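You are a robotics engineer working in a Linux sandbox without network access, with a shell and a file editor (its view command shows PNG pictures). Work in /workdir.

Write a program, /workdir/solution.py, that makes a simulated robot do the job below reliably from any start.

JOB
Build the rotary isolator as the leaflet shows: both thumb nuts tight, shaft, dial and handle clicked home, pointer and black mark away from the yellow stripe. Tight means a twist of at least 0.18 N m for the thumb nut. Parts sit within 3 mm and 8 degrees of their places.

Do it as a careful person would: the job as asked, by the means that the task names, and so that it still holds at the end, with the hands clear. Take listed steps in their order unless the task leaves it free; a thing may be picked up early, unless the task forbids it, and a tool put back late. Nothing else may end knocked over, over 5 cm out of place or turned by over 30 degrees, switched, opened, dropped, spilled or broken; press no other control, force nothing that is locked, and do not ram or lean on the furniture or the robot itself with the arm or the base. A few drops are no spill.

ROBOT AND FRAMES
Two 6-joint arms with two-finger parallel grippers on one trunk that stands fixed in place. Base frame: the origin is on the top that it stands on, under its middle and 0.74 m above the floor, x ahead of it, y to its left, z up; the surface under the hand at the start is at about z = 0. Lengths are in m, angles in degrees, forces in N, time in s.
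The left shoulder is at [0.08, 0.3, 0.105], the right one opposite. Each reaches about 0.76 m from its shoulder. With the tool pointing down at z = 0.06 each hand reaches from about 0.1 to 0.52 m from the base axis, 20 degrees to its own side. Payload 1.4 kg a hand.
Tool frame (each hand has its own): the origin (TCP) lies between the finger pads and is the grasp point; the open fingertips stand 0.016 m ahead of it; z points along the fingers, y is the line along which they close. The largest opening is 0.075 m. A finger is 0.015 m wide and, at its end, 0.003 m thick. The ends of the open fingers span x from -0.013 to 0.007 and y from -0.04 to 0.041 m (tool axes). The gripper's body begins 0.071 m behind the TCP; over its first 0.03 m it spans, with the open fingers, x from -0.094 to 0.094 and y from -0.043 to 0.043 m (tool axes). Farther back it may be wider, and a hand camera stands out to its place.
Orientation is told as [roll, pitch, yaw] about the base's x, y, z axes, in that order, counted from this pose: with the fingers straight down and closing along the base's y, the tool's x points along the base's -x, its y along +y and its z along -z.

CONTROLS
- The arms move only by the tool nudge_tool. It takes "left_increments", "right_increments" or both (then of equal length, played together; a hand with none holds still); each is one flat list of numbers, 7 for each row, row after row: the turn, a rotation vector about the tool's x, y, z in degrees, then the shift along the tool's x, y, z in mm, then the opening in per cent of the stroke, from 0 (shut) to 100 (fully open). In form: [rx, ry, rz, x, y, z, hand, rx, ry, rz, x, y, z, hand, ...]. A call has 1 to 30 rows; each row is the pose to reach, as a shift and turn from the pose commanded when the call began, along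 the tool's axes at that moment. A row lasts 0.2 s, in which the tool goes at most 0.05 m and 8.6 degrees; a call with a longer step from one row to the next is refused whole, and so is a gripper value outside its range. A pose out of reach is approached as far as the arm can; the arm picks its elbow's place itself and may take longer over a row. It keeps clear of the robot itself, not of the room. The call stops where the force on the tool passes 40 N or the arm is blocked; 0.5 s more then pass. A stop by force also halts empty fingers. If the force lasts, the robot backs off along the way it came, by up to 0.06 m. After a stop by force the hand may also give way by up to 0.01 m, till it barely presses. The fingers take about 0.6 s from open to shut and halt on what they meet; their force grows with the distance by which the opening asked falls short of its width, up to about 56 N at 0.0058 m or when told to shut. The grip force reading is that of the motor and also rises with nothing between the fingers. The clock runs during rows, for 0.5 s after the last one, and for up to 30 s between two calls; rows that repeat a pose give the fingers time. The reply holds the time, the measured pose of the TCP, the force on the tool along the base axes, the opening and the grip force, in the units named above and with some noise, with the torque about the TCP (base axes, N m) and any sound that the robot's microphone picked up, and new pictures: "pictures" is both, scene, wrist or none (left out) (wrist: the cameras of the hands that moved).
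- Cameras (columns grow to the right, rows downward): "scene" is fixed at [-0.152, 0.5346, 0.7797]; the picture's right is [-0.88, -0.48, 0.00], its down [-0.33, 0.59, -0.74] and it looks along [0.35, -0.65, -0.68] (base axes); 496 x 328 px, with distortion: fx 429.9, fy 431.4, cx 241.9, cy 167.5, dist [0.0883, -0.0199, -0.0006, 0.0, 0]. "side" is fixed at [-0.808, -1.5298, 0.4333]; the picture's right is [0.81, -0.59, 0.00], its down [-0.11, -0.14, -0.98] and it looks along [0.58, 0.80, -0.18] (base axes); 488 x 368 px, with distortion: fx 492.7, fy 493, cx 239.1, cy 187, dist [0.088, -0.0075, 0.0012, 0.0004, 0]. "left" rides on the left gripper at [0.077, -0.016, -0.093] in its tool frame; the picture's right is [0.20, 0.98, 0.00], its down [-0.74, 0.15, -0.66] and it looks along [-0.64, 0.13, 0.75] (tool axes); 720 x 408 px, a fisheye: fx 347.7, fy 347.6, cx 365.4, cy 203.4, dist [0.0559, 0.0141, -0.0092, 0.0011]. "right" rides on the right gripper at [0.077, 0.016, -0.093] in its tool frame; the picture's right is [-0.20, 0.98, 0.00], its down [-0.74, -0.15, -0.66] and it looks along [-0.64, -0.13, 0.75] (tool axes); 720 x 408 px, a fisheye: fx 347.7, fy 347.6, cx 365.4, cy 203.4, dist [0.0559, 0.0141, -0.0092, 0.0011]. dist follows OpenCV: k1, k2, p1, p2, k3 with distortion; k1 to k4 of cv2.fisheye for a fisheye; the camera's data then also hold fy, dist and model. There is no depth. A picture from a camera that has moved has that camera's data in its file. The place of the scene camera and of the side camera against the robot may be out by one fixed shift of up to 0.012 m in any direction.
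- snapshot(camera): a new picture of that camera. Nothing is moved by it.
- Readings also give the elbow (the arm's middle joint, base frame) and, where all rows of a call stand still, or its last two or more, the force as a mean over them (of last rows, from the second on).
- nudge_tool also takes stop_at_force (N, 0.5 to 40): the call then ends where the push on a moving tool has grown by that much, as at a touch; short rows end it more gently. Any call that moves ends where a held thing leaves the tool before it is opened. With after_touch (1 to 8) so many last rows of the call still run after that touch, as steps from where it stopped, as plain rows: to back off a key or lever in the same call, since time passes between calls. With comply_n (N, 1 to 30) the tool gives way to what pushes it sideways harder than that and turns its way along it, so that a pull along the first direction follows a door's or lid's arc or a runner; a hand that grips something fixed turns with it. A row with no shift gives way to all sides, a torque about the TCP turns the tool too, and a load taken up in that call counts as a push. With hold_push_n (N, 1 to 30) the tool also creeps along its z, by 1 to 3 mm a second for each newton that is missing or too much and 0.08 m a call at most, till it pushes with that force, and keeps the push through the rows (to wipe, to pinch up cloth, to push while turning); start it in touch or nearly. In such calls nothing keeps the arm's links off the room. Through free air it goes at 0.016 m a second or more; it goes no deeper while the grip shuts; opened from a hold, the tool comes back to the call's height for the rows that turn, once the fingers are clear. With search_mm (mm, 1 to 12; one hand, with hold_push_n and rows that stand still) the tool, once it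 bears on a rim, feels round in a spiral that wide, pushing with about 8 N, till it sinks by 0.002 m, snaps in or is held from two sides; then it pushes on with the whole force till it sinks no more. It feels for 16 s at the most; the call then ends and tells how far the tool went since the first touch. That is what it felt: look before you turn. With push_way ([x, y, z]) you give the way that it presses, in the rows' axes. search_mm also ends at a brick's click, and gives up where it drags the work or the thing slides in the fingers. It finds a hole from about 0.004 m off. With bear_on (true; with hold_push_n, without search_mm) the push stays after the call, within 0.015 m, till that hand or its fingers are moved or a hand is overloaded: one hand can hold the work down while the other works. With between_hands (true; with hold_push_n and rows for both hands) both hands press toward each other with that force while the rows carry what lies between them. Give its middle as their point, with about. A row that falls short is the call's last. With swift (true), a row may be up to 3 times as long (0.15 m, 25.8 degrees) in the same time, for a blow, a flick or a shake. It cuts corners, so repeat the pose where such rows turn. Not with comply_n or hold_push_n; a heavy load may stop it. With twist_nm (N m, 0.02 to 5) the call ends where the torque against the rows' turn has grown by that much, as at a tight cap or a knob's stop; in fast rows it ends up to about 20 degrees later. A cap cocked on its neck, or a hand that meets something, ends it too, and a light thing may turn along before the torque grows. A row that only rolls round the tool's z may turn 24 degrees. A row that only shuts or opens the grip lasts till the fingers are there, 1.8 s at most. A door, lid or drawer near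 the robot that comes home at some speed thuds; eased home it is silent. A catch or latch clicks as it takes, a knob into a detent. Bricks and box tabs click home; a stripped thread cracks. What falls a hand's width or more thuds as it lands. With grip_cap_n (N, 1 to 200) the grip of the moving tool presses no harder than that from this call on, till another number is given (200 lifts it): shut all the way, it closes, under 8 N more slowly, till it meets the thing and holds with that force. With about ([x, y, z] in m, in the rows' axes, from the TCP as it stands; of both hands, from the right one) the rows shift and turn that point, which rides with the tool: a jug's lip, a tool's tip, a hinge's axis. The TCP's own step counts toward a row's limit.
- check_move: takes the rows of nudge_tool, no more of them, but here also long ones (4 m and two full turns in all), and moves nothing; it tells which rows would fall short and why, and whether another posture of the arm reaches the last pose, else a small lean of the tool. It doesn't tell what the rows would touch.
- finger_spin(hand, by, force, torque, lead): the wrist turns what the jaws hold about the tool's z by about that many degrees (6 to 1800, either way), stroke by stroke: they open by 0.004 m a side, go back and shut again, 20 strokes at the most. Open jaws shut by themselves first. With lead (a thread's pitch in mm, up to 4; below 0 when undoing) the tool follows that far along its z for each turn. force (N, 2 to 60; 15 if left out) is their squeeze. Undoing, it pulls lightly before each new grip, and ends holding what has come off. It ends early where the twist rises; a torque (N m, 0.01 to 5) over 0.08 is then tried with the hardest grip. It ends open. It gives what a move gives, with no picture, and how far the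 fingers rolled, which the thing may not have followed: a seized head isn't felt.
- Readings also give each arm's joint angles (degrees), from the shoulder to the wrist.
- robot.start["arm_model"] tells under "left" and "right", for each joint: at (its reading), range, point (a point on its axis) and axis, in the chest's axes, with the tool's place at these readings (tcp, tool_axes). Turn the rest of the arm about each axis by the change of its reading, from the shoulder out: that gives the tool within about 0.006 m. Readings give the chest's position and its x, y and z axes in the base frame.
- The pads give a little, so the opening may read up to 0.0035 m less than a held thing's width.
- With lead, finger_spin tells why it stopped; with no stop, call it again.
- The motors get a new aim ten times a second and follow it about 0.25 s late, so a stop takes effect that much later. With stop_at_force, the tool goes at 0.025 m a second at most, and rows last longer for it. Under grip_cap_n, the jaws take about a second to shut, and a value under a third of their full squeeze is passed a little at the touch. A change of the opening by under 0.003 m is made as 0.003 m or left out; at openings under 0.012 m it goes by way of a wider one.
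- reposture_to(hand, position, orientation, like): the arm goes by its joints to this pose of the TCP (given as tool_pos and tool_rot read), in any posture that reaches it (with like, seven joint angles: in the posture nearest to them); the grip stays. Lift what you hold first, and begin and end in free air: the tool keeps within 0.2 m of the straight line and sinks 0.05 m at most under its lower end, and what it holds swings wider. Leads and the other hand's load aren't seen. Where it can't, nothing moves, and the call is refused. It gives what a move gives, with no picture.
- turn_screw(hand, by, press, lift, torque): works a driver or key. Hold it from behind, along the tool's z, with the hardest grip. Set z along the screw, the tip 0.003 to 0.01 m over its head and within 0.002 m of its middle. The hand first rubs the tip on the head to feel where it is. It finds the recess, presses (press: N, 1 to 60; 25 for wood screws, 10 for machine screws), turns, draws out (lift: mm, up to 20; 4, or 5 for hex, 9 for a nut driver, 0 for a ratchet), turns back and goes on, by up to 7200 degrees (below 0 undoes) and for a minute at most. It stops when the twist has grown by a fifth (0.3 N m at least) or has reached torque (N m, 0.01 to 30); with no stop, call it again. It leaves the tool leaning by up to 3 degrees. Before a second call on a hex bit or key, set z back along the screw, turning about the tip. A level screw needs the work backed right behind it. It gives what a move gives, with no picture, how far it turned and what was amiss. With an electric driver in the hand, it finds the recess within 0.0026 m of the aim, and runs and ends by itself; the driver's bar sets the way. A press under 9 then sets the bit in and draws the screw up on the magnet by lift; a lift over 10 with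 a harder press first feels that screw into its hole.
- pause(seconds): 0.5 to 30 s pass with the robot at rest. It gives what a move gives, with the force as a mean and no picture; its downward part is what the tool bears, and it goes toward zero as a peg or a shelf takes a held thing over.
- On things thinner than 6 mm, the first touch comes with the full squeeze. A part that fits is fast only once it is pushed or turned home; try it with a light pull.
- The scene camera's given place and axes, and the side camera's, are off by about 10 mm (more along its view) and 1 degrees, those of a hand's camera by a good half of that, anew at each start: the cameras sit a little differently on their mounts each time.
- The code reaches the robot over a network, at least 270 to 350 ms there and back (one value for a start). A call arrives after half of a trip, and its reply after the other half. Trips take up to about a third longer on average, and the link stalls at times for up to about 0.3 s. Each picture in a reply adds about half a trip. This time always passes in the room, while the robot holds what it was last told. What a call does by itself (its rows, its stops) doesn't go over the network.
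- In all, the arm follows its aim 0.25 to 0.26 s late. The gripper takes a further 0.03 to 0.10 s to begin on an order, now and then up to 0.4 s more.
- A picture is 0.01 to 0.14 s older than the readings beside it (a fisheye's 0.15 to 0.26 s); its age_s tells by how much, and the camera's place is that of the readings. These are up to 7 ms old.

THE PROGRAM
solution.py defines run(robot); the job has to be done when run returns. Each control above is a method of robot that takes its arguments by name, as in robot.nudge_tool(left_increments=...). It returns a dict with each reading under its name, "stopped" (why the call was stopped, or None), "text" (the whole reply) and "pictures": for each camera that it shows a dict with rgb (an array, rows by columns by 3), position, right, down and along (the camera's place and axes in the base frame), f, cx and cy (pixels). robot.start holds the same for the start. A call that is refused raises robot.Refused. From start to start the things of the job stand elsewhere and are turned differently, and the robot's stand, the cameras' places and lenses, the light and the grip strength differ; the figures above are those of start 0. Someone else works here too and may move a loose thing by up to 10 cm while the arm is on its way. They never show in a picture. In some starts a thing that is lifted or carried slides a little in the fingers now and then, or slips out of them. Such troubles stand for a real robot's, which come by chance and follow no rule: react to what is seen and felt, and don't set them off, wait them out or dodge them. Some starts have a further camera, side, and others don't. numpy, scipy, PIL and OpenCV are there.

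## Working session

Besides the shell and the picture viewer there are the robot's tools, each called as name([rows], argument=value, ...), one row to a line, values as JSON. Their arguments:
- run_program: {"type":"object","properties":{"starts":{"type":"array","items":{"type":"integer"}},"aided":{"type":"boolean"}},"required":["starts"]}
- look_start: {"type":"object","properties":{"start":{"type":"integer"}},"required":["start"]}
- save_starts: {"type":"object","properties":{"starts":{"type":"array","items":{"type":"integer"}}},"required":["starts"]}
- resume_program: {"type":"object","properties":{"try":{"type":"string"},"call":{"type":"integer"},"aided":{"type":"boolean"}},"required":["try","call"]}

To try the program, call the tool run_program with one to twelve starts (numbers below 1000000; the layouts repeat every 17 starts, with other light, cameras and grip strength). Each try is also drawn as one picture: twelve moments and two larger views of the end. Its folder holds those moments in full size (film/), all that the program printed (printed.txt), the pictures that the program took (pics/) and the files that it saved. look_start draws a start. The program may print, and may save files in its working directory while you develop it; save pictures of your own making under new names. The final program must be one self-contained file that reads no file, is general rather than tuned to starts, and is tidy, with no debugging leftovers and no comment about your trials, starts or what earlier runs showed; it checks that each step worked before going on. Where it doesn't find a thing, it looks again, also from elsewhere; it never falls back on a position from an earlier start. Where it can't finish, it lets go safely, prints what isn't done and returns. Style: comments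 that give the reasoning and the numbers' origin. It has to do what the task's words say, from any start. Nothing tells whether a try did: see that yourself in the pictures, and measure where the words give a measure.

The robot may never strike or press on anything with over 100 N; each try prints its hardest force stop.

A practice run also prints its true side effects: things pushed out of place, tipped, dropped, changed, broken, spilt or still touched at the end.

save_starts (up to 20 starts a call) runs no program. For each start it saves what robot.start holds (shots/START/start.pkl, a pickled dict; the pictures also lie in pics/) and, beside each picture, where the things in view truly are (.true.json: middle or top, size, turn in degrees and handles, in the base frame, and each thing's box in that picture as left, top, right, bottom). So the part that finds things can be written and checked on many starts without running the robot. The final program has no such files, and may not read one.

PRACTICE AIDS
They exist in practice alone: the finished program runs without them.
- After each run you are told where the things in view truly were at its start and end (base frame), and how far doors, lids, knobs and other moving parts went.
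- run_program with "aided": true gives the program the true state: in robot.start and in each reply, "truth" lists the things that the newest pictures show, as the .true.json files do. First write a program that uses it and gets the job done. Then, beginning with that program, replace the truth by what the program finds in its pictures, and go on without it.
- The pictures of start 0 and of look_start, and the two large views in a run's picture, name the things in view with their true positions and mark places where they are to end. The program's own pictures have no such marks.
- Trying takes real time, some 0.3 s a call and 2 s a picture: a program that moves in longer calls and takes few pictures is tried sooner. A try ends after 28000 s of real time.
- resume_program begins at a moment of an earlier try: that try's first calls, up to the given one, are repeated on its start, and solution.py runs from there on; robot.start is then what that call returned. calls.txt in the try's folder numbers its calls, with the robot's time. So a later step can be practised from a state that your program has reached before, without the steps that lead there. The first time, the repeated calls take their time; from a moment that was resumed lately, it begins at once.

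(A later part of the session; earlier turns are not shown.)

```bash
        can, else up, across and down, else round by some raised posture."""
        start = arm.q if start is None else start
        ends = np.array([start, goal])
        end_gaps, end_places = self.gap(arm, ends), arm.tool_at(ends)[:, :3, 3]
        known = {}

        def free(a, b):
            key = a.tobytes() + b.tobytes()
            if key not in known:
                q = arm.between(a, b, pace=0.4)
                # Near either end the way may be as narrow as it is there.
                away = norm(arm.tool_at(q)[:, None, :3, 3] - end_places)
                needed = np.minimum((end_gaps - 1.5 + 0.08 * away).min(1), margin)
                known[key] = all((self.gap(arm, q[k::3]) >= needed[k::3]).all() for k in range(min(3, len(q))))
            return known[key]

        def raised_by(q, height):
            return arm.solve(shift(z=height) @ arm.tool_at(q), q, turn_weight=20.0)[0] if height else q

        heights = (0, 25, 55, 90, 130)
        outs, ins = ([raised_by(q, h) for h in heights] for q in ends)
        pairs = sorted(itertools.product(range(len(heights)), repeat=2), key=sum)
        ways = [[outs[i], ins[j]] for i, j in pairs]
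        detours = arm.postures[np.argsort(norm(arm.postures - start) + norm(arm.postures - goal))[:300]]
        detours = detours[self.gap(arm, detours) > margin][::3][:25]
        ways += [[outs[i], via, ins[j]] for i, j in ((1, 1), (3, 1), (1, 3), (3, 3), (0, 0)) for via in detours]
        for way in ways:
            corners = [start] + way + [goal]
            corners = [start] + [b for a, b in zip(corners, corners[1:]) if a is not b and norm(a - b) > 0]
            if all(free(a, b) for a, b in zip(corners, corners[1:])) and self.allowed(arm, corners):
                return corners
        return None

    def allowed(self, arm, corners):
        """Whether the robot's own check passes the way; it is asked only near the robot."""
        q = np.vstack([arm.between(a, b) for a, b in zip(corners, corners[1:])] or corners)
        hand = place(arm.tool_at(q), BODY_POINTS)
        if min(norm(hand[..., :2] - spot).min() for spot in (arm.shoulder[:2], np.zeros(2))) > 125:
            return True
        rows = arm.rows(arm.chain(q[::-(len(q) // 30 + 1)][::-1])[0])
        try:
            reply = self.robot.check_move(**{f"{arm.side}_increments": rows.round(3).ravel().tolist()})
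        except self.robot.Refused:
            return True
        self.log("check", None, None, reply["text"][:200])
        return "every row is in reach" in reply["text"]

    def follow_route(self, arm, corners, look=False, **options):
        """Go along the corners, resting a row at each so that the lagging arm does not cut it."""
        legs = [arm.between(a, b) for a, b in zip(corners, corners[1:])] or [corners[0][None]]
        path = np.vstack([np.vstack([leg, leg[-1:]]) for leg in legs])
        return self.step(arm, path, look=look, **options)

    def step(self, arm, path, look=False, still=None, **options):
        """Run a path in free air, with a picture at its end if asked."""
        if not arm.play(path, int(look) if still is None else still, look, **options):
            raise Trouble(f"the {arm.side} arm was stopped: {arm.reply['stopped']}")
        if look:
            return self.take_in(arm, arm.reply["pictures"][arm.side])

    def look(self, arm):
        return self.step(arm, arm.q[None], look=True, still=0)

    def rest(self, arm):
        """Go back to the posture of the start, which is out of the other arm's way."""
        if norm(arm.q - arm.home) > 3 * DEG:
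            corners = self.route(arm, arm.home)
            if corners:
                self.follow_route(arm, corners)

    def view(self, arm, spots, worth, farthest=460.0):
        """Take a picture from the posture that shows most of what the spots are worth.
        Returns it and which spots it shows, or None."""
        tools = arm.tool_at(arm.postures)
        cameras = tools @ arm.mount
        points = place(invert(cameras), spots)
        reach = norm(points)
        shown = (arm.lens.shows(arm.lens.project(points), 45) & (reach < farthest)
                 & (cameras[:, 2:3, 3] > 0.62 * reach))
        mask = cv2.dilate(self.finger_mask(arm), np.ones((41, 41)))
        shown &= sample(mask, arm.lens.project(points), cv2.INTER_NEAREST) == 0
        merit = (shown * (1.3 - 0.6 * reach / farthest)) @ worth * (1 - 0.05 * norm(arm.postures - arm.q))
        order = np.argsort(-merit)
        for group in np.split(order[:2000], 10):
            group = group[(merit[group] > 0) & (self.gap(arm, arm.postures[group]) > 18)]
            for i in group[:3]:
                corners = self.route(arm, arm.postures[i])
                if corners:
                    return self.follow_route(arm, corners, look=True), shown[i]
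        return None

    def survey(self, wanted, around=None, pictures=16):
        """Look over the table, first around a place if one is given, until `wanted()` holds."""
        spots = CHART[::12, ::12].reshape(-1, 3)
        reaches = np.array([norm(spots - arm.shoulder) for arm in self.arms])
        worth = np.clip((600 - reaches.min(0)) / 150, 0, 1) * np.clip((spots[:, 0] + 60) / 160, 0, 1)
        if around is not None:
            worth = np.exp(-0.5 * (norm(spots - around * [1, 1, 0]) / 80) ** 2) + 0.01 * worth
        keep = worth > 0.002
        spots, worth, nearer = spots[keep], worth[keep], reaches.argmin(0)[keep]
        arm = self.arms[0]
        for _ in range(pictures):
            if wanted():
                break
            beyond = (spots[:, :2] @ self.fences[:, :2].T + self.fences[:, 2]).max(1) > 100
            mine = [(worth * ~beyond)[nearer == i].sum() * (2 if a is arm else 1) for i, a in enumerate(self.arms)]
            arm, other = self.arms if mine[0] >= mine[1] else self.arms[::-1]
            if self.surveyed:
                self.rest(other)
            result = self.view(arm, spots, worth * np.where(beyond, 0.3, 1))
            if result is None:
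                worth = worth * np.where(nearer == self.arms.index(arm), 0.3, 1)
                continue
            picture, shown = result
            worth = worth * np.where(shown, 0.12, 1)
            self.drop_doubtful()
            self.search(arm, picture)
            if not self.surveyed:
                self.glimpse(arm, picture)
        return wanted()

    def drop_doubtful(self, misses=2):
        """A loose thing that pictures fail to show where it should be is missing again."""
        for thing in self.found():
            if thing.parent is None and thing.misses >= min(misses, thing.seen):
                thing.pose = None
E
cd ..; ./build.sh; cat > rec.py <<'E'
import pickle, time, numpy as np, sol
class Rec:
    """records every call"""
    def __init__(s, r): s.r = r; s.start = r.start; s.Refused = r.Refused; s.log = [('start', {}, r.start)]
    def __getattr__(s, n):
        def f(**kw):
            o = getattr(s.r, n)(**kw); s.log.append((n, kw, o)); return o
        return f
    def save(s): pickle.dump(s.log, open('log.pkl', 'wb'))
OUT = [None]
def say(*a):
    if OUT[0] is None: OUT[0] = open('dev.txt', 'w')
    print(*a, file=OUT[0], flush=True)
def log(self, what, side, fit, *a, **k):
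    f = lambda v: np.round(v, 2) if not isinstance(v, str) else v
    if fit is None: say(what, side or '', *[f(v) for v in a]); return
    say(f'  {what:14s} {side[0]} m={fit.merit:.2f} e={fit.edge_merit:.2f} b={fit.body_merit:.2f} k={fit.mark_merit:.2f}',
        (f'n={len(fit.sight.edges)} r={np.linalg.norm(fit.view[:3,3]):.0f}' if fit.merit else ''), *[f(v) for v in a], *[f(v) for v in k.values()])
sol.World.log = log
E
cat > t4.py <<'E'
import rec,sys,pickle,time,cProfile,pstats
from sol import *
np.set_printoptions(linewidth=200,suppress=True,precision=2)
rec.OUT[0]=sys.stdout
L=pickle.load(open('../runs/006_start1/log.pkl','rb'))
class R: start=L[0][2]
def main():
  w=Mover(R)
  for n,kw,o in L[1:]:
    if n!='nudge_tool': continue
    for a in w.arms: a.note(o)
    for c,p in (o.get('pictures') or {}).items():
        a=w.arms[c=='left']; t=time.time(); pic=w.take_in(a,p); t1=time.time(); w.search(a,pic); t2=time.time(); w.glimpse(a,pic); print('pic',c,round(t1-t,2),round(t2-t1,2),round(time.time()-t2,2),a.errors[:6]/DEG)
  w.find_leaflet()
  for t in w.found(): print(t.kind,t.pose[:3,3],round(yaw_of(t.pose)/DEG,1),t.seen,t.misses)
main()
E
python3 t4.py
```

```text
  fingers        r m=0.85 e=0.83 b=0.87 k=0.87 n=216 r=115
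  fingers        l m=0.66 e=0.73 b=0.60 k=0.60 n=216 r=107
  fingers        r m=0.80 e=0.80 b=0.80 k=0.80 n=216 r=115
  new base       r m=0.82 e=0.75 b=0.86 k=0.97 n=257 r=354 [ 313. -148.    0.]
  new shaft      r m=0.67 e=0.38 b=0.96 k=0.96 n=119 r=414 [73. 29.  0.]
  new shaft      r m=0.72 e=0.46 b=0.97 k=0.97 n=225 r=352 [256. -58.   0.]
  new brown deck r m=0.81 e=0.72 b=0.91 k=0.91 n=125 r=420 [196.  71.   0.]
  new black deck r m=0.44 e=0.28 b=0.87 k=0.20 n=453 r=406 [  67. -262.    0.]
  new black deck r m=0.56 e=0.35 b=0.77 k=0.77 n=302 r=455 [-23.  -1.   0.]
  new black deck r m=0.73 e=0.81 b=0.74 k=0.54 n=469 r=436 [   4. -196.    0.]
  new grey deck  r m=0.33 e=0.34 b=0.41 k=0.16 n=456 r=408 [  58. -229.    0.]
  new grey deck  r m=0.36 e=0.29 b=0.56 k=0.22 n=447 r=453 [  7. -31.   0.]
  new grey deck  r m=0.83 e=0.82 b=0.84 k=0.84 n=158 r=432 [88. 35.  0.]
  new grey deck  r m=0.62 e=0.57 b=0.48 k=0.95 n=466 r=404 [382.  14.   0.]
  new grey deck  r m=0.42 e=0.20 b=0.65 k=0.65 n=322 r=463 [  76. -358.    0.]
  new end plate  r m=0.65 e=0.48 b=0.83 k=0.83 n=421 r=399 [376.  23.   0.]
  new dial       r m=0.88 e=0.92 b=0.97 k=0.67 n=198 r=415 [ 436. -259.    0.]
  new handle     r m=0.42 e=0.34 b=0.18 k=0.96 n=258 r=427 [ 13. -34.   0.]
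  new cam        r m=0.54 e=0.40 b=0.96 k=0.25 n=150 r=416 [76. 29.  0.]
  new cam        r m=0.50 e=0.34 b=0.98 k=0.19 n=146 r=411 [103.  41.   0.]
  new cam        r m=0.54 e=0.42 b=0.97 k=0.19 n=150 r=357 [265. -31.   0.]
  new cam        r m=0.51 e=0.37 b=0.97 k=0.18 n=148 r=350 [256. -58.   0.]
  new cam        r m=0.56 e=0.45 b=0.97 k=0.19 n=139 r=353 [193. -40.   0.]
  new bridge     r m=0.90 e=0.86 b=0.90 k=0.99 n=146 r=358 [ 154. -169.    0.]
  new bridge     r m=0.53 e=0.46 b=0.79 k=0.28 n=100 r=407 [172.  74.   0.]
  new bridge     r m=0.50 e=0.45 b=0.72 k=0.27 n=146 r=398 [208.  86.   0.]
  new bridge     r m=0.39 e=0.47 b=0.18 k=0.48 n=146 r=354 [ 163. -103.    0.]
  new nut        r m=0.52 e=0.29 b=0.76 k=0.76 n=117 r=391 [  85. -217.    0.]
  new nut        r m=0.63 e=0.29 b=0.97 k=0.97 n=122 r=412 [  88. -283.    0.]
  new nut        r m=0.65 e=0.33 b=0.97 k=0.97 n=67 r=498 [-92.  11.   0.]
  new nut        r m=0.56 e=0.29 b=0.82 k=0.82 n=122 r=466 [  -5. -304.    0.]
  new nut        r m=0.67 e=0.38 b=0.95 k=0.95 n=122 r=468 [-74. -13.   0.]
pic right 0.07 3.56 0.08 [ 0.2  -0.1  -0.3   1.22  1.87  0.9 ]
  base           r m=0.87 e=0.86 b=0.89 k=0.85 n=120 r=453 6.57 0.36
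  new grey deck  r m=0.47 e=0.29 b=0.66 k=0.66 n=216 r=463 [  52. -328.    0.]
  new grey deck  r m=0.37 e=0.16 b=0.79 k=0.27 n=451 r=413 [ 310. -697.    0.]
  new grey deck  r m=0.49 e=0.14 b=0.84 k=0.84 n=182 r=399 [ 214. -607.    0.]
  new grey deck  r m=0.50 e=0.52 b=0.65 k=0.21 n=276 r=503 [ 619. -637.    0.]
  new grey deck  r m=0.38 e=0.15 b=0.83 k=0.28 n=475 r=501 [ 499. -757.    0.]
  new handle     r m=0.86 e=0.80 b=0.87 k=0.98 n=243 r=391 [ 439. -592.    0.]
  new cam        r m=0.86 e=0.93 b=0.86 k=0.69 n=150 r=385 [ 355. -304.    0.]
  new cam        r m=0.80 e=0.89 b=0.81 k=0.58 n=150 r=379 [ 475. -472.    0.]
  new cam        r m=0.41 e=0.22 b=0.83 k=0.25 n=116 r=443 [ 358. -727.    0.]
  new cam        r m=0.52 e=0.49 b=0.72 k=0.30 n=83 r=495 [ 628. -613.    0.]
  new cam        r m=0.31 e=0.11 b=0.64 k=0.31 n=90 r=387 [ 217. -583.    0.]
  new bridge     r m=0.87 e=0.83 b=0.87 k=0.97 n=146 r=392 [ 241. -301.    0.]
  new bridge     r m=0.76 e=0.76 b=0.62 k=0.96 n=146 r=353 [ 346. -409.    0.]
  new nut        r m=0.56 e=0.35 b=0.76 k=0.76 n=122 r=433 [  85. -382.    0.]
  new nut        r m=0.61 e=0.33 b=0.90 k=0.90 n=122 r=448 [  85. -322.    0.]
  new nut        r m=0.62 e=0.48 b=0.75 k=0.75 n=117 r=488 [ 598. -640.    0.]
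  new nut        r m=0.61 e=0.26 b=0.95 k=0.95 n=122 r=490 [ 580. -658.    0.]
  new nut        r m=0.54 e=0.35 b=0.73 k=0.73 n=100 r=491 [  34. -292.    0.]
pic right 0.13 1.64 0.08 [ 0.41 -0.47  0.05  0.81  1.43  1.63]
  black deck     r m=0.16 e=0.20 b=0.10 k=0.13 n=377 r=450 6.79 0.69
  bridge         r m=0.86 e=0.81 b=0.87 k=0.99 n=146 r=362 5.02 1.0
  new grey deck  r m=0.37 e=0.27 b=0.62 k=0.22 n=444 r=360 [  55. -352.    0.]
  new grey deck  r m=0.48 e=0.22 b=0.73 k=0.73 n=347 r=425 [ -20. -274.    0.]
  new grey deck  r m=0.39 e=0.18 b=0.80 k=0.29 n=384 r=342 [ 130. -523.    0.]
  new cam        r m=0.50 e=0.46 b=0.77 k=0.20 n=152 r=383 [ 181. -253.    0.]
  new cam        r m=0.37 e=0.21 b=0.71 k=0.28 n=152 r=417 [  61. -217.    0.]
  new cam        r m=0.33 e=0.28 b=0.38 k=0.34 n=150 r=400 [  79. -238.    0.]
  new cam        r m=0.33 e=0.30 b=0.36 k=0.34 n=152 r=397 [  82. -265.    0.]
  new cam        r m=0.45 e=0.23 b=0.97 k=0.19 n=152 r=401 [  10. -301.    0.]
  new nut        r m=0.60 e=0.28 b=0.93 k=0.93 n=122 r=366 [  82. -322.    0.]
  new nut        r m=0.54 e=0.31 b=0.77 k=0.77 n=117 r=350 [  82. -382.    0.]
  new nut        r m=0.50 e=0.29 b=0.70 k=0.70 n=101 r=409 [  82. -235.    0.]
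  new nut        r m=0.39 e=0.28 b=0.50 k=0.50 n=122 r=390 [  82. -268.    0.]
  new nut        r m=0.60 e=0.32 b=0.89 k=0.89 n=122 r=375 [  28. -334.    0.]
pic right 0.13 1.22 0.09 [-0.65 -0.16  0.14  1.26  1.3   1.38]
  base           r m=0.83 e=0.75 b=0.91 k=0.91 n=63 r=317 1.4 0.24
  end plate      r m=0.65 e=0.44 b=0.85 k=0.85 n=420 r=369 5.52 1.0
  shaft          r m=0.68 e=0.39 b=0.96 k=0.96 n=222 r=330 5.84 1.0
  dial           r m=0.88 e=0.89 b=0.96 k=0.74 n=127 r=372 3.66 0.61
  bridge         r m=0.87 e=0.85 b=0.83 k=0.99 n=146 r=338 14.49 1.0
  new brown deck r m=0.86 e=0.78 b=0.93 k=0.93 n=269 r=414 [199.  86.   0.]
  new grey deck  r m=0.85 e=0.79 b=0.91 k=0.91 n=291 r=431 [88. 56.  0.]
  new cam        r m=0.47 e=0.31 b=0.96 k=0.16 n=148 r=324 [259. -61.   0.]
  new cam        r m=0.76 e=0.56 b=0.97 k=0.97 n=66 r=343 [205. -13.   0.]
  new cam        r m=0.56 e=0.46 b=0.96 k=0.22 n=140 r=334 [196. -40.   0.]
  new cam        r m=0.47 e=0.29 b=0.96 k=0.18 n=150 r=335 [268. -31.   0.]
  new cam        r m=0.49 e=0.47 b=0.72 k=0.20 n=152 r=344 [ 184. -247.    0.]
pic right 0.19 0.8 0.11 [-0.57  0.29 -0.37  1.48  1.7   1.64]
  base           r m=0.70 e=0.78 b=0.56 k=0.68 n=193 r=406 3.29 0.62
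  black deck     r m=0.85 e=0.87 b=0.86 k=0.78 n=327 r=377 3.32 0.65
  grey deck      r m=0.68 e=0.75 b=0.90 k=0.20 n=468 r=379 20.89 1.0
  end plate      r m=0.43 e=0.18 b=0.67 k=0.67 n=370 r=453 0.85 0.82
  shaft          r m=0.58 e=0.29 b=0.86 k=0.86 n=198 r=366 2.78 0.88
  bridge         r m=0.83 e=0.79 b=0.86 k=0.90 n=146 r=352 1.98 1.0
  nut            r m=0.69 e=0.52 b=0.86 k=0.86 n=122 r=387 1.24 1.0
  new brown deck r m=0.30 e=0.17 b=0.45 k=0.39 n=388 r=482 [-200. -202.    0.]
  new brown deck r m=0.30 e=0.21 b=0.27 k=0.60 n=475 r=397 [190.  71.   0.]
  new cam        r m=0.47 e=0.33 b=0.89 k=0.17 n=150 r=353 [190. -37.   0.]
  new cam        r m=0.45 e=0.29 b=0.92 k=0.17 n=150 r=360 [199. -10.   0.]
  new cam        r m=0.56 e=0.48 b=0.93 k=0.19 n=145 r=363 [253. -64.   0.]
  new cam        r m=0.52 e=0.42 b=0.85 k=0.28 n=150 r=365 [ 13. -40.   0.]
  new cam        r m=0.85 e=0.88 b=0.95 k=0.64 n=150 r=345 [166. -91.   0.]
  new nut        r m=0.50 e=0.25 b=0.75 k=0.75 n=122 r=467 [-200. -166.    0.]
  new nut        r m=0.46 e=0.22 b=0.70 k=0.70 n=122 r=396 [157.  92.   0.]
  new nut        r m=0.66 e=0.40 b=0.91 k=0.91 n=122 r=394 [-26.  65.   0.]
pic right 0.25 0.92 0.13 [ 0.2  -0.04 -0.02  1.25  1.35  1.46]
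  base           r m=0.84 e=0.75 b=0.88 k=0.99 n=290 r=336 1.38 0.97
  shaft          r m=0.68 e=0.43 b=0.93 k=0.93 n=177 r=401 20.91 0.83
  dial           r m=0.88 e=0.87 b=0.97 k=0.77 n=212 r=347 16.15 1.0
  bridge         r m=0.91 e=0.89 b=0.88 k=0.99 n=146 r=379 36.37 1.0
  bridge         r m=0.72 e=0.84 b=0.35 k=0.98 n=146 r=358 3.73 1.0
  cam            r m=0.85 e=0.92 b=0.93 k=0.56 n=148 r=330 1.31 1.0
  cam            r m=0.78 e=0.89 b=0.67 k=0.67 n=152 r=400 9.42 1.0
pic right 0.24 0.04 0.14 [ 0.58 -0.17  0.39  1.23  1.35  1.43]
  fingers        l m=0.64 e=0.83 b=0.45 k=0.45 n=216 r=107
  end plate      l m=0.54 e=0.37 b=0.71 k=0.71 n=438 r=418 42.56 0.78
  new brown deck l m=0.80 e=0.83 b=0.78 k=0.76 n=231 r=307 [202. 140.   0.]
  new brown deck l m=0.29 e=0.31 b=0.27 k=0.29 n=383 r=375 [394.  80.   0.]
pic left 0.17 0.33 0.15 [0. 0. 0. 0. 0. 0.]
  end plate      l m=0.54 e=0.38 b=0.69 k=0.69 n=414 r=415 30.24 0.78
  new brown deck l m=0.80 e=0.83 b=0.79 k=0.73 n=268 r=308 [199. 137.   0.]
  new brown deck l m=0.30 e=0.32 b=0.27 k=0.28 n=378 r=380 [391.  77.   0.]
pic left 0.15 0.39 0.18 [0. 0. 0. 0. 0. 0.]
  end plate      l m=0.55 e=0.37 b=0.73 k=0.73 n=402 r=399 16.11 0.79
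  new brown deck l m=0.82 e=0.84 b=0.81 k=0.78 n=305 r=312 [196. 131.   0.]
pic left 0.14 0.28 0.18 [-0.08 -0.16 -0.05 -0.68 -2.35 -0.55]
leaflet  [   1.8   520.   -106.     -0.66]
base [ 310.18 -179.98   -0.02] -45.2 5 0
shaft [234.12 -45.25   0.1 ] 73.3 4 0
brown deck [201.95 107.94   0.  ] -100.2 1 0
black deck [ -11.33 -198.81   -0.02] 60.8 2 0
grey deck [70.32 71.39 -0.01] 114.9 2 0
end plate [386.48  20.02   0.02] 146.5 2 4
dial [ 433.87 -258.99   -0.04] -11.9 3 0
handle [ 440.58 -595.48   -0.  ] -141.4 1 0
cam [ 353.65 -302.44   -0.01] 102.3 2 0
cam [ 474.19 -468.67    0.  ] 38.9 1 0
cam [164.39 -91.4   -0.09] 168.6 2 0
bridge [ 151.74 -166.83    0.06] 135.4 4 0
bridge [ 240.92 -301.59   -0.01] 93.2 2 0
bridge [ 343.61 -412.53    0.02] 85.9 2 0
nut [-53.25 -12.03  -0.  ] 21.4 2 0
nut [-22.99  54.29  -0.  ] 16.3 1 0
```

```bash
cd /workdir; ls; ls dev dev/src runs; wc -l dev/src/*; cat dev/build.sh; cat dev/src/a_maths.py dev/src/b_shapes.py
```

```text
dev
pics
runs
shots
solution.py
start0
v
dev:
__pycache__
baseM.pkl
build.sh
cal.pkl
calfit.py
calmodel.py
deckV.pkl
dimfit.py
ex.py
fingfit.py
fingfit2.py
fitparts.py
kin.py
m0.py
mont.py
rec.py
sol.py
src
t1.py
t2.py
t3.py
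t4.py
vis.py

dev/src:
a_maths.py
b_shapes.py
c_arm.py
d_picture.py
e_world.py
f_moves.py

runs:
002_start4
003_start9
004_start2
005_start1
005_start13
005_start2
006_start1
   85 dev/src/a_maths.py
  223 dev/src/b_shapes.py
  168 dev/src/c_arm.py
  234 dev/src/d_picture.py
  335 dev/src/e_world.py
  232 dev/src/f_moves.py
 1277 total
#!/bin/bash
cd /workdir/dev; cat src/*.py > sol.py
"""Build the rotary isolator of the leaflet."""
import itertools

import cv2
import numpy as np
from scipy.spatial import ConvexHull, cKDTree
from scipy.spatial.transform import Rotation

# Lengths are millimetres and angles radians; the robot's units are met only at its calls.
DEG = np.pi / 180
UP = np.array([0.0, 0.0, 1.0])
FINGERS_DOWN = np.diag([-1.0, 1.0, -1.0])       # the tool's axes at roll = pitch = yaw = 0


# --------------------------------------------------------------------------- poses (4 x 4)

def pose(turn=(0, 0, 0), at=(0, 0, 0)):
    """Pose from a rotation vector and a place; stacks of either give a stack of poses."""
    turn, at = np.broadcast_arrays(np.asarray(turn, float), np.asarray(at, float))
    out = np.zeros(turn.shape[:-1] + (4, 4))
    out[..., :3, :3] = Rotation.from_rotvec(turn.reshape(-1, 3).copy()).as_matrix().reshape(turn.shape + (3,))
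    out[..., :3, 3], out[..., 3, 3] = at, 1
    return out


def frame(axes, at):
    """Pose from three nearly square axes (columns) and a place."""
    u, _, v = np.linalg.svd(axes)
    out = pose(at=at)
    out[:3, :3] = u @ v
    return out


def shift(x=0.0, y=0.0, z=0.0, yaw=0.0):
    return pose((0, 0, yaw), (x, y, z))


def twist(v):
    """Pose from six numbers: shift, then rotation vector."""
    return pose(v[..., 3:], v[..., :3])


def untwist(m):
    turn = Rotation.from_matrix(m[..., :3, :3].reshape(-1, 3, 3)).as_rotvec()
    return np.concatenate([m[..., :3, 3], turn.reshape(m.shape[:-2] + (3,))], -1)


def invert(m):
    out = np.zeros_like(m)
    out[..., :3, :3] = np.swapaxes(m[..., :3, :3], -1, -2)
    out[..., :3, 3] = -(out[..., :3, :3] @ m[..., :3, 3:])[..., 0]
    out[..., 3, 3] = 1
    return out


def place(m, points):
    """The points carried by a pose, or by each of a stack of poses."""
    return points @ np.swapaxes(m[..., :3, :3], -1, -2) + m[..., None, :3, 3]


def skew(a):
    return np.array([[0, -a[2], a[1]], [a[2], 0, -a[0]], [-a[1], a[0], 0.0]])


def adjoint(m):
    """Turns a small twist in the frame m into the same motion told in m's parent."""
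    r = m[:3, :3]
    return np.block([[r, skew(m[:3, 3]) @ r], [np.zeros((3, 3)), r]])


def norm(v):
    return np.linalg.norm(v, axis=-1)


def yaw_of(m):
    return np.arctan2(m[..., 1, 0], m[..., 0, 0])


def wrap(angle, period=2 * np.pi):
    return (angle + period / 2) % period - period / 2


def spreads(mm, degrees):
    """Six standard deviations of a pose; each argument is one number or three."""
    return np.r_[np.ones(3) * mm, np.ones(3) * degrees * DEG]


# --------------------------------------------------------------------------- shapes

class Solids:
    """A union of convex solids, each the hull of its corners."""

    def __init__(self, corner_sets):
        self.corner_sets = [np.asarray(c, float) for c in corner_sets]
        planes = [np.unique(ConvexHull(c).equations.round(6), axis=0) for c in self.corner_sets]
        self.first = np.cumsum([0] + [len(p) for p in planes[:-1]])
        self.normals, self.offsets = np.vstack(planes)[:, :3], np.vstack(planes)[:, 3]
        self.corners = np.vstack(self.corner_sets)
        self.middle = (self.corners.min(0) + self.corners.max(0)) / 2
        self.radius = norm(self.corners - self.middle).max()

    def distance(self, points):
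        """Distance to the nearest solid, below 0 inside; near edges it errs on the small side."""
        above = (points @ self.normals.T + self.offsets).astype(np.float32)
        return np.maximum.reduceat(above, self.first, axis=-1).min(-1)

    def hides(self, eye, points, grow=-0.1):
        """Whether the line from the eye to each point runs through a solid."""
        rate = (points - eye) @ self.normals.T
        rate[rate == 0] = 1e-12
        cut = (grow - self.offsets - self.normals @ eye) / rate
        enters = np.maximum.reduceat(np.where(rate < 0, cut, 0), self.first, axis=1)
        leaves = np.minimum.reduceat(np.where(rate > 0, cut, 1), self.first, axis=1)
        return ((enters < leaves) & (enters < 1) & (leaves > 0)).any(1)


def rect(width, depth, x=0.0, y=0.0):
    return np.array([[-width, -depth], [width, -depth], [width, depth], [-width, depth]]) / 2 + [x, y]


def oval(width, depth=None, x=0.0, y=0.0, sides=16):
    a = np.arange(sides) * 2 * np.pi / sides
    return np.c_[np.cos(a) * width / 2 + x, np.sin(a) * (depth or width) / 2 + y]


def raised(outline, *heights):
    return np.vstack([np.c_[outline, np.full(len(outline), z)] for z in heights])


def outward(outline):
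    side = np.roll(outline, -1, 0) - outline
    return np.c_[side[:, 1], -side[:, 0], np.zeros(len(side))] / norm(side)[:, None]


def inset(outline, points):
    """How far each point lies inside a convex outline, seen from above."""
    normals = outward(outline)[:, :2]
    return ((normals * outline).sum(1) - points[:, :2] @ normals.T).min(1)


def along(a, b, step):
    n = max(1, int(norm(b - a) / step + 0.437))
    return a + (np.arange(n)[:, None] + 0.5) / n * (b - a)


class Shape(Solids):
    """A part as upright prisms (outline, foot, top, colour) with flat marks (outline, height,
    colour) on their upper faces; a mark without colour is a hole.  It is sampled into edge
    points, which a pose is fitted to, and into coloured skin points, which tell parts apart."""

    def __init__(self, prisms, marks=(), step=2.5, holes_below=()):
        super().__init__([raised(outline, foot, top) for outline, foot, top, _ in prisms])
        self.sample_edges(prisms, marks, holes_below, step)
        self.sample_skin(prisms, marks, holes_below, step)
        _, one_per_cell = np.unique((self.points / 4).round(), axis=0, return_index=True)
        self.hull_points = self.points[one_per_cell]

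    def sample_edges(self, prisms, marks, holes_below, step):
        lines = []                                  # from, to, the normals of the two faces
        for outline, foot, top, _ in prisms:
            low, high, normals = raised(outline, foot), raised(outline, top), outward(outline)
            for i in range(len(outline)):
                lines += [(high[i - 1], high[i], UP, normals[i - 1]),
                          (low[i - 1], low[i], -UP, normals[i - 1]),
                          (low[i], high[i], normals[i - 1], normals[i])]
        for outline, z, side in [m[:2] + (UP,) for m in marks] + [h + (-UP,) for h in holes_below]:
            ring = raised(outline, z)
            lines += [(ring[i - 1], ring[i], side, side) for i in range(len(ring))]
        rows = [(p, (b - a) / norm(b - a), n1, n2) for a, b, n1, n2 in lines for p in along(a, b, step)]
        points, ways, n1, n2 = map(np.array, zip(*rows))
        # An edge of a prism is none of the part where a neighbour covers it or carries its face on.
        one, other, both = (self.distance(points + 0.1 * v) < 0 for v in (n1 - n2, n2 - n1, n1 + n2))
        keep = ~((one != other) & ~both | one & other & both) | (n1 == n2).all(1)
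        self.points, self.ways, self.faces = points[keep], ways[keep], (n1[keep], n2[keep])
        self.rounded = ((n1 * n2).sum(1) > 0.8)[keep] & (np.abs(self.ways[:, 2]) > 0.5)

    def sample_skin(self, prisms, marks, holes_below, step):
        def fill(outline, z, pitch, margin):
            low, high = outline.min(0), outline.max(0)
            xs, ys = (along(low[k:k + 1], high[k:k + 1], pitch)[:, 0] for k in (0, 1))
            grid = raised(np.array(list(itertools.product(xs, ys))), z)
            return grid[inset(outline, grid) > margin]

        patches = []                                # points, normal, colour, whether it is a mark
        for outline, foot, top, colour in prisms:
            patches += [(fill(outline, top, 2 * step, 0.7), UP, colour, False),
                        (fill(outline, foot, 2 * step, 0.7), -UP, colour, False)]
            heights = along(np.array([foot]), np.array([top]), 2 * step)[:, 0]
            for i, normal in enumerate(outward(outline)):
                side = along(outline[i], outline[(i + 1) % len(outline)], 2 * step)
                patches.append((raised(side, *heights), normal, colour, False))
        rows = []
        for points, normal, colour, _ in patches:
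            bare = self.distance(points + 0.1 * normal) > 0
            for outline, z, *_ in list(marks) + list(holes_below):
                bare &= (points[:, 2] != z) | (inset(outline, points) < -0.7)
            rows += [(p, normal, colour, False) for p in points[bare]]
        for outline, z, colour in marks:
            if colour:
                pitch = max(1.5, np.ptp(outline, axis=0).prod() ** 0.5 / 4)
                rows += [(p, UP, colour, True) for p in fill(outline, z, pitch, 0.6)]
        self.skin, self.skin_normals, self.skin_colours, self.marked = map(np.array, zip(*rows))

    def edges_seen_from(self, eye):
        """Edge points in view; the seams of a rounded side count only as its outline."""
        one, other = (((eye - self.points) * n).sum(1) > 0 for n in self.faces)
        index = np.flatnonzero(np.where(self.rounded, one != other, one | other))
        return index[~self.hides(eye, self.points[index])]

    def skin_seen_from(self, eye):
        sight = eye - self.skin
        index = np.flatnonzero((sight * self.skin_normals).sum(1) > 0.3 * norm(sight))
        return index[~self.hides(eye, self.skin[index])]


# Each part's origin is the middle of its foot; its -y side faces the yellow stripe when it is
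# built in.  The sizes were measured in close pictures of the parts.
STUD_X, STUD_TOP, BLOCK_TOP = 38.0, 83.0, 14.0
DECK_HEIGHT, DECK_FLOOR, SLOT_Y = 16.0, 4.0, -20.0


def frame_walls(width, depth, wall, y, foot, top, colour):
    return ([(rect(width, wall, 0, y + s * (depth - wall) / 2), foot, top, colour) for s in (-1, 1)]
            + [(rect(wall, depth - 2 * wall, s * (width - wall) / 2, y), foot, top, colour) for s in (-1, 1)])


def deck_shape(colour):
    blocks = [(rect(19, 56, s * 37.5), DECK_FLOOR, DECK_HEIGHT, colour) for s in (-1, 1)]
    holes = [oval(7.1, x=-STUD_X), oval(7.1, x=STUD_X), oval(12)]
    return Shape([(rect(94, 56), 0, DECK_FLOOR, colour)] + blocks
                 + frame_walls(40, 13.5, 1.5, SLOT_Y, DECK_FLOOR, DECK_FLOOR + 3, colour),
                 [(holes[0], DECK_HEIGHT, None), (holes[1], DECK_HEIGHT, None), (holes[2], DECK_FLOOR, None)]
                 + [(rect(7, 9, s * 24.5, SLOT_Y), DECK_FLOOR, "copper") for s in (-1, 1)],
                 holes_below=[(h, 0) for h in holes])


def plate_shape():
    holes = [oval(6.9, x=-STUD_X), oval(6.9, x=STUD_X), oval(11.8)]
    ribs = [(rect(44, 4, 0, s * 26), 5, 13, "white") for s in (-1, 1)]
    return Shape([(rect(94, 56), 0, 5, "white")] + ribs + frame_walls(30, 30, 2.5, 0, 5, 9.7, "white"),
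                 [(h, 5, None) for h in holes], holes_below=[(h, 0) for h in holes])


SHAPES = {
    "base": Shape([(rect(140, 90), 0, 6, "blue"), (rect(94, 56), 6, BLOCK_TOP, "black")]
                  + [(oval(5.4, x=s * STUD_X), BLOCK_TOP, STUD_TOP, "steel") for s in (-1, 1)],
                  [(rect(26.8, 20.8), BLOCK_TOP, "black"), (rect(95, 10, 0, -37.2), 6, "yellow")], step=3),
    "shaft": Shape([(rect(26, 20), 0, 5, "white"), (rect(7.6, 7.6), 5, 94, "steel")], step=2),
    "brown deck": deck_shape("brown"),
    "black deck": deck_shape("black"),
    "grey deck": deck_shape("grey"),
    "cam": Shape([(oval(19, 26, sides=28), 0, 11, "white")],
                 [(rect(8.4, 8.4), 11, None)] + [(rect(4, 5, 0, s * 9.4), 11, "red") for s in (-1, 1)],
                 step=1.3, holes_below=[(rect(8.4, 8.4), 0)]),
    "bridge": Shape([(rect(36, 8.9), 0, 8.9, "copper")],
                    [(oval(6, x=s * 13.4, sides=10), 8.9, "rivet") for s in (-1, 1)], step=1.3),
    "end plate": plate_shape(),
    "nut": Shape([(oval(26, sides=12), 3, 13, "black"), (oval(12, sides=12), 0, 3, "brass")],
                 [(oval(6.5), 13, None)], step=1.3),
    "dial": Shape([(rect(56, 56), 15.5, 24, "orange"), (rect(24, 24), 0, 15.5, "orange")],
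                  [(oval(12), 24, None), (rect(8, 8, 0, 24), 24, "ink")], step=2),
    "handle": Shape([(oval(38, sides=32), 0, 12, "red"),
                     (np.array([[-6, -19], [6, -19], [6, 11.5], [0, 19.5], [-6, 11.5]]), 12, 29, "red")],
                    [(np.array([[-3.8, 4], [3.8, 4], [0, 18]]), 29, "white")], step=1.5),
}

# The gripper in the tool's frame, from the robot's description and pictures of the hand.  A
# finger is a wedge that widens to -x and thickens outward; its y counts from its pad.
TIP_Z = 16.0
STROKE = 75.0
FINGER_SECTIONS = [raised(np.array([[back, pad], [front, pad], [front, outer], [back, outer]]), z)
                   for z, back, front, pad, outer in ((TIP_Z + 0.5, -7, 5.5, 0, 3), (-11, -30.5, 6, 0, 8),
                                                      (-35, -53, 6.3, 1, 18), (-50, -74, 6.5, 1.5, 24),
                                                      (-58, -94, 6.5, 1.5, 25), (-71, -94, 6.5, 1.5, 25))]
FINGER = Solids([np.vstack(pair) for pair in zip(FINGER_SECTIONS, FINGER_SECTIONS[1:])])
HAND_BODY = Solids([raised(rect(102, 86, -43), -101, -71),          # rails
                    raised(rect(80, 76, -43), -200, -101),          # motor
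                    raised(rect(80, 40, 35), -135, -105),           # the camera's bracket
                    raised(rect(36, 68, 84), -122, -84)])           # the camera, of either hand


def wire(solids, step):
    """Points on the edges of four-sided solids."""
    pairs = [(i, (i + 1) % 4 + 4 * (i // 4)) for i in range(8)] + [(i, i + 4) for i in range(4)]
    return np.vstack([solids.corners] + [along(c[i], c[j], step) for c in solids.corner_sets
                                         for i, j in pairs if norm(c[i] - c[j]) > step])


FINGER_POINTS, BODY_POINTS = np.unique(wire(FINGER, 11), axis=0), wire(HAND_BODY, 30)


def hand_points(opening):
    finger = FINGER_POINTS + [0, opening / 2, 0]
    return np.vstack([finger, finger * [1, -1, 1], BODY_POINTS])


def hand_distance(points, opening):
    """Distance of points (tool frame) from the gripper."""
    folded = points.copy()
    folded[..., 1] = np.abs(points[..., 1]) - opening / 2
    return np.minimum(FINGER.distance(folded), HAND_BODY.distance(points))


def fingers_hide(eye, points, opening, grow):
    """Whether a finger stands between the eye and each point (tool frame)."""
    root = [0, opening / 2, 0]
    return np.any([FINGER.hides(eye * side - root, points * side - root, grow)
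                   for side in ([1, 1, 1], [1, -1, 1])], axis=0)
```

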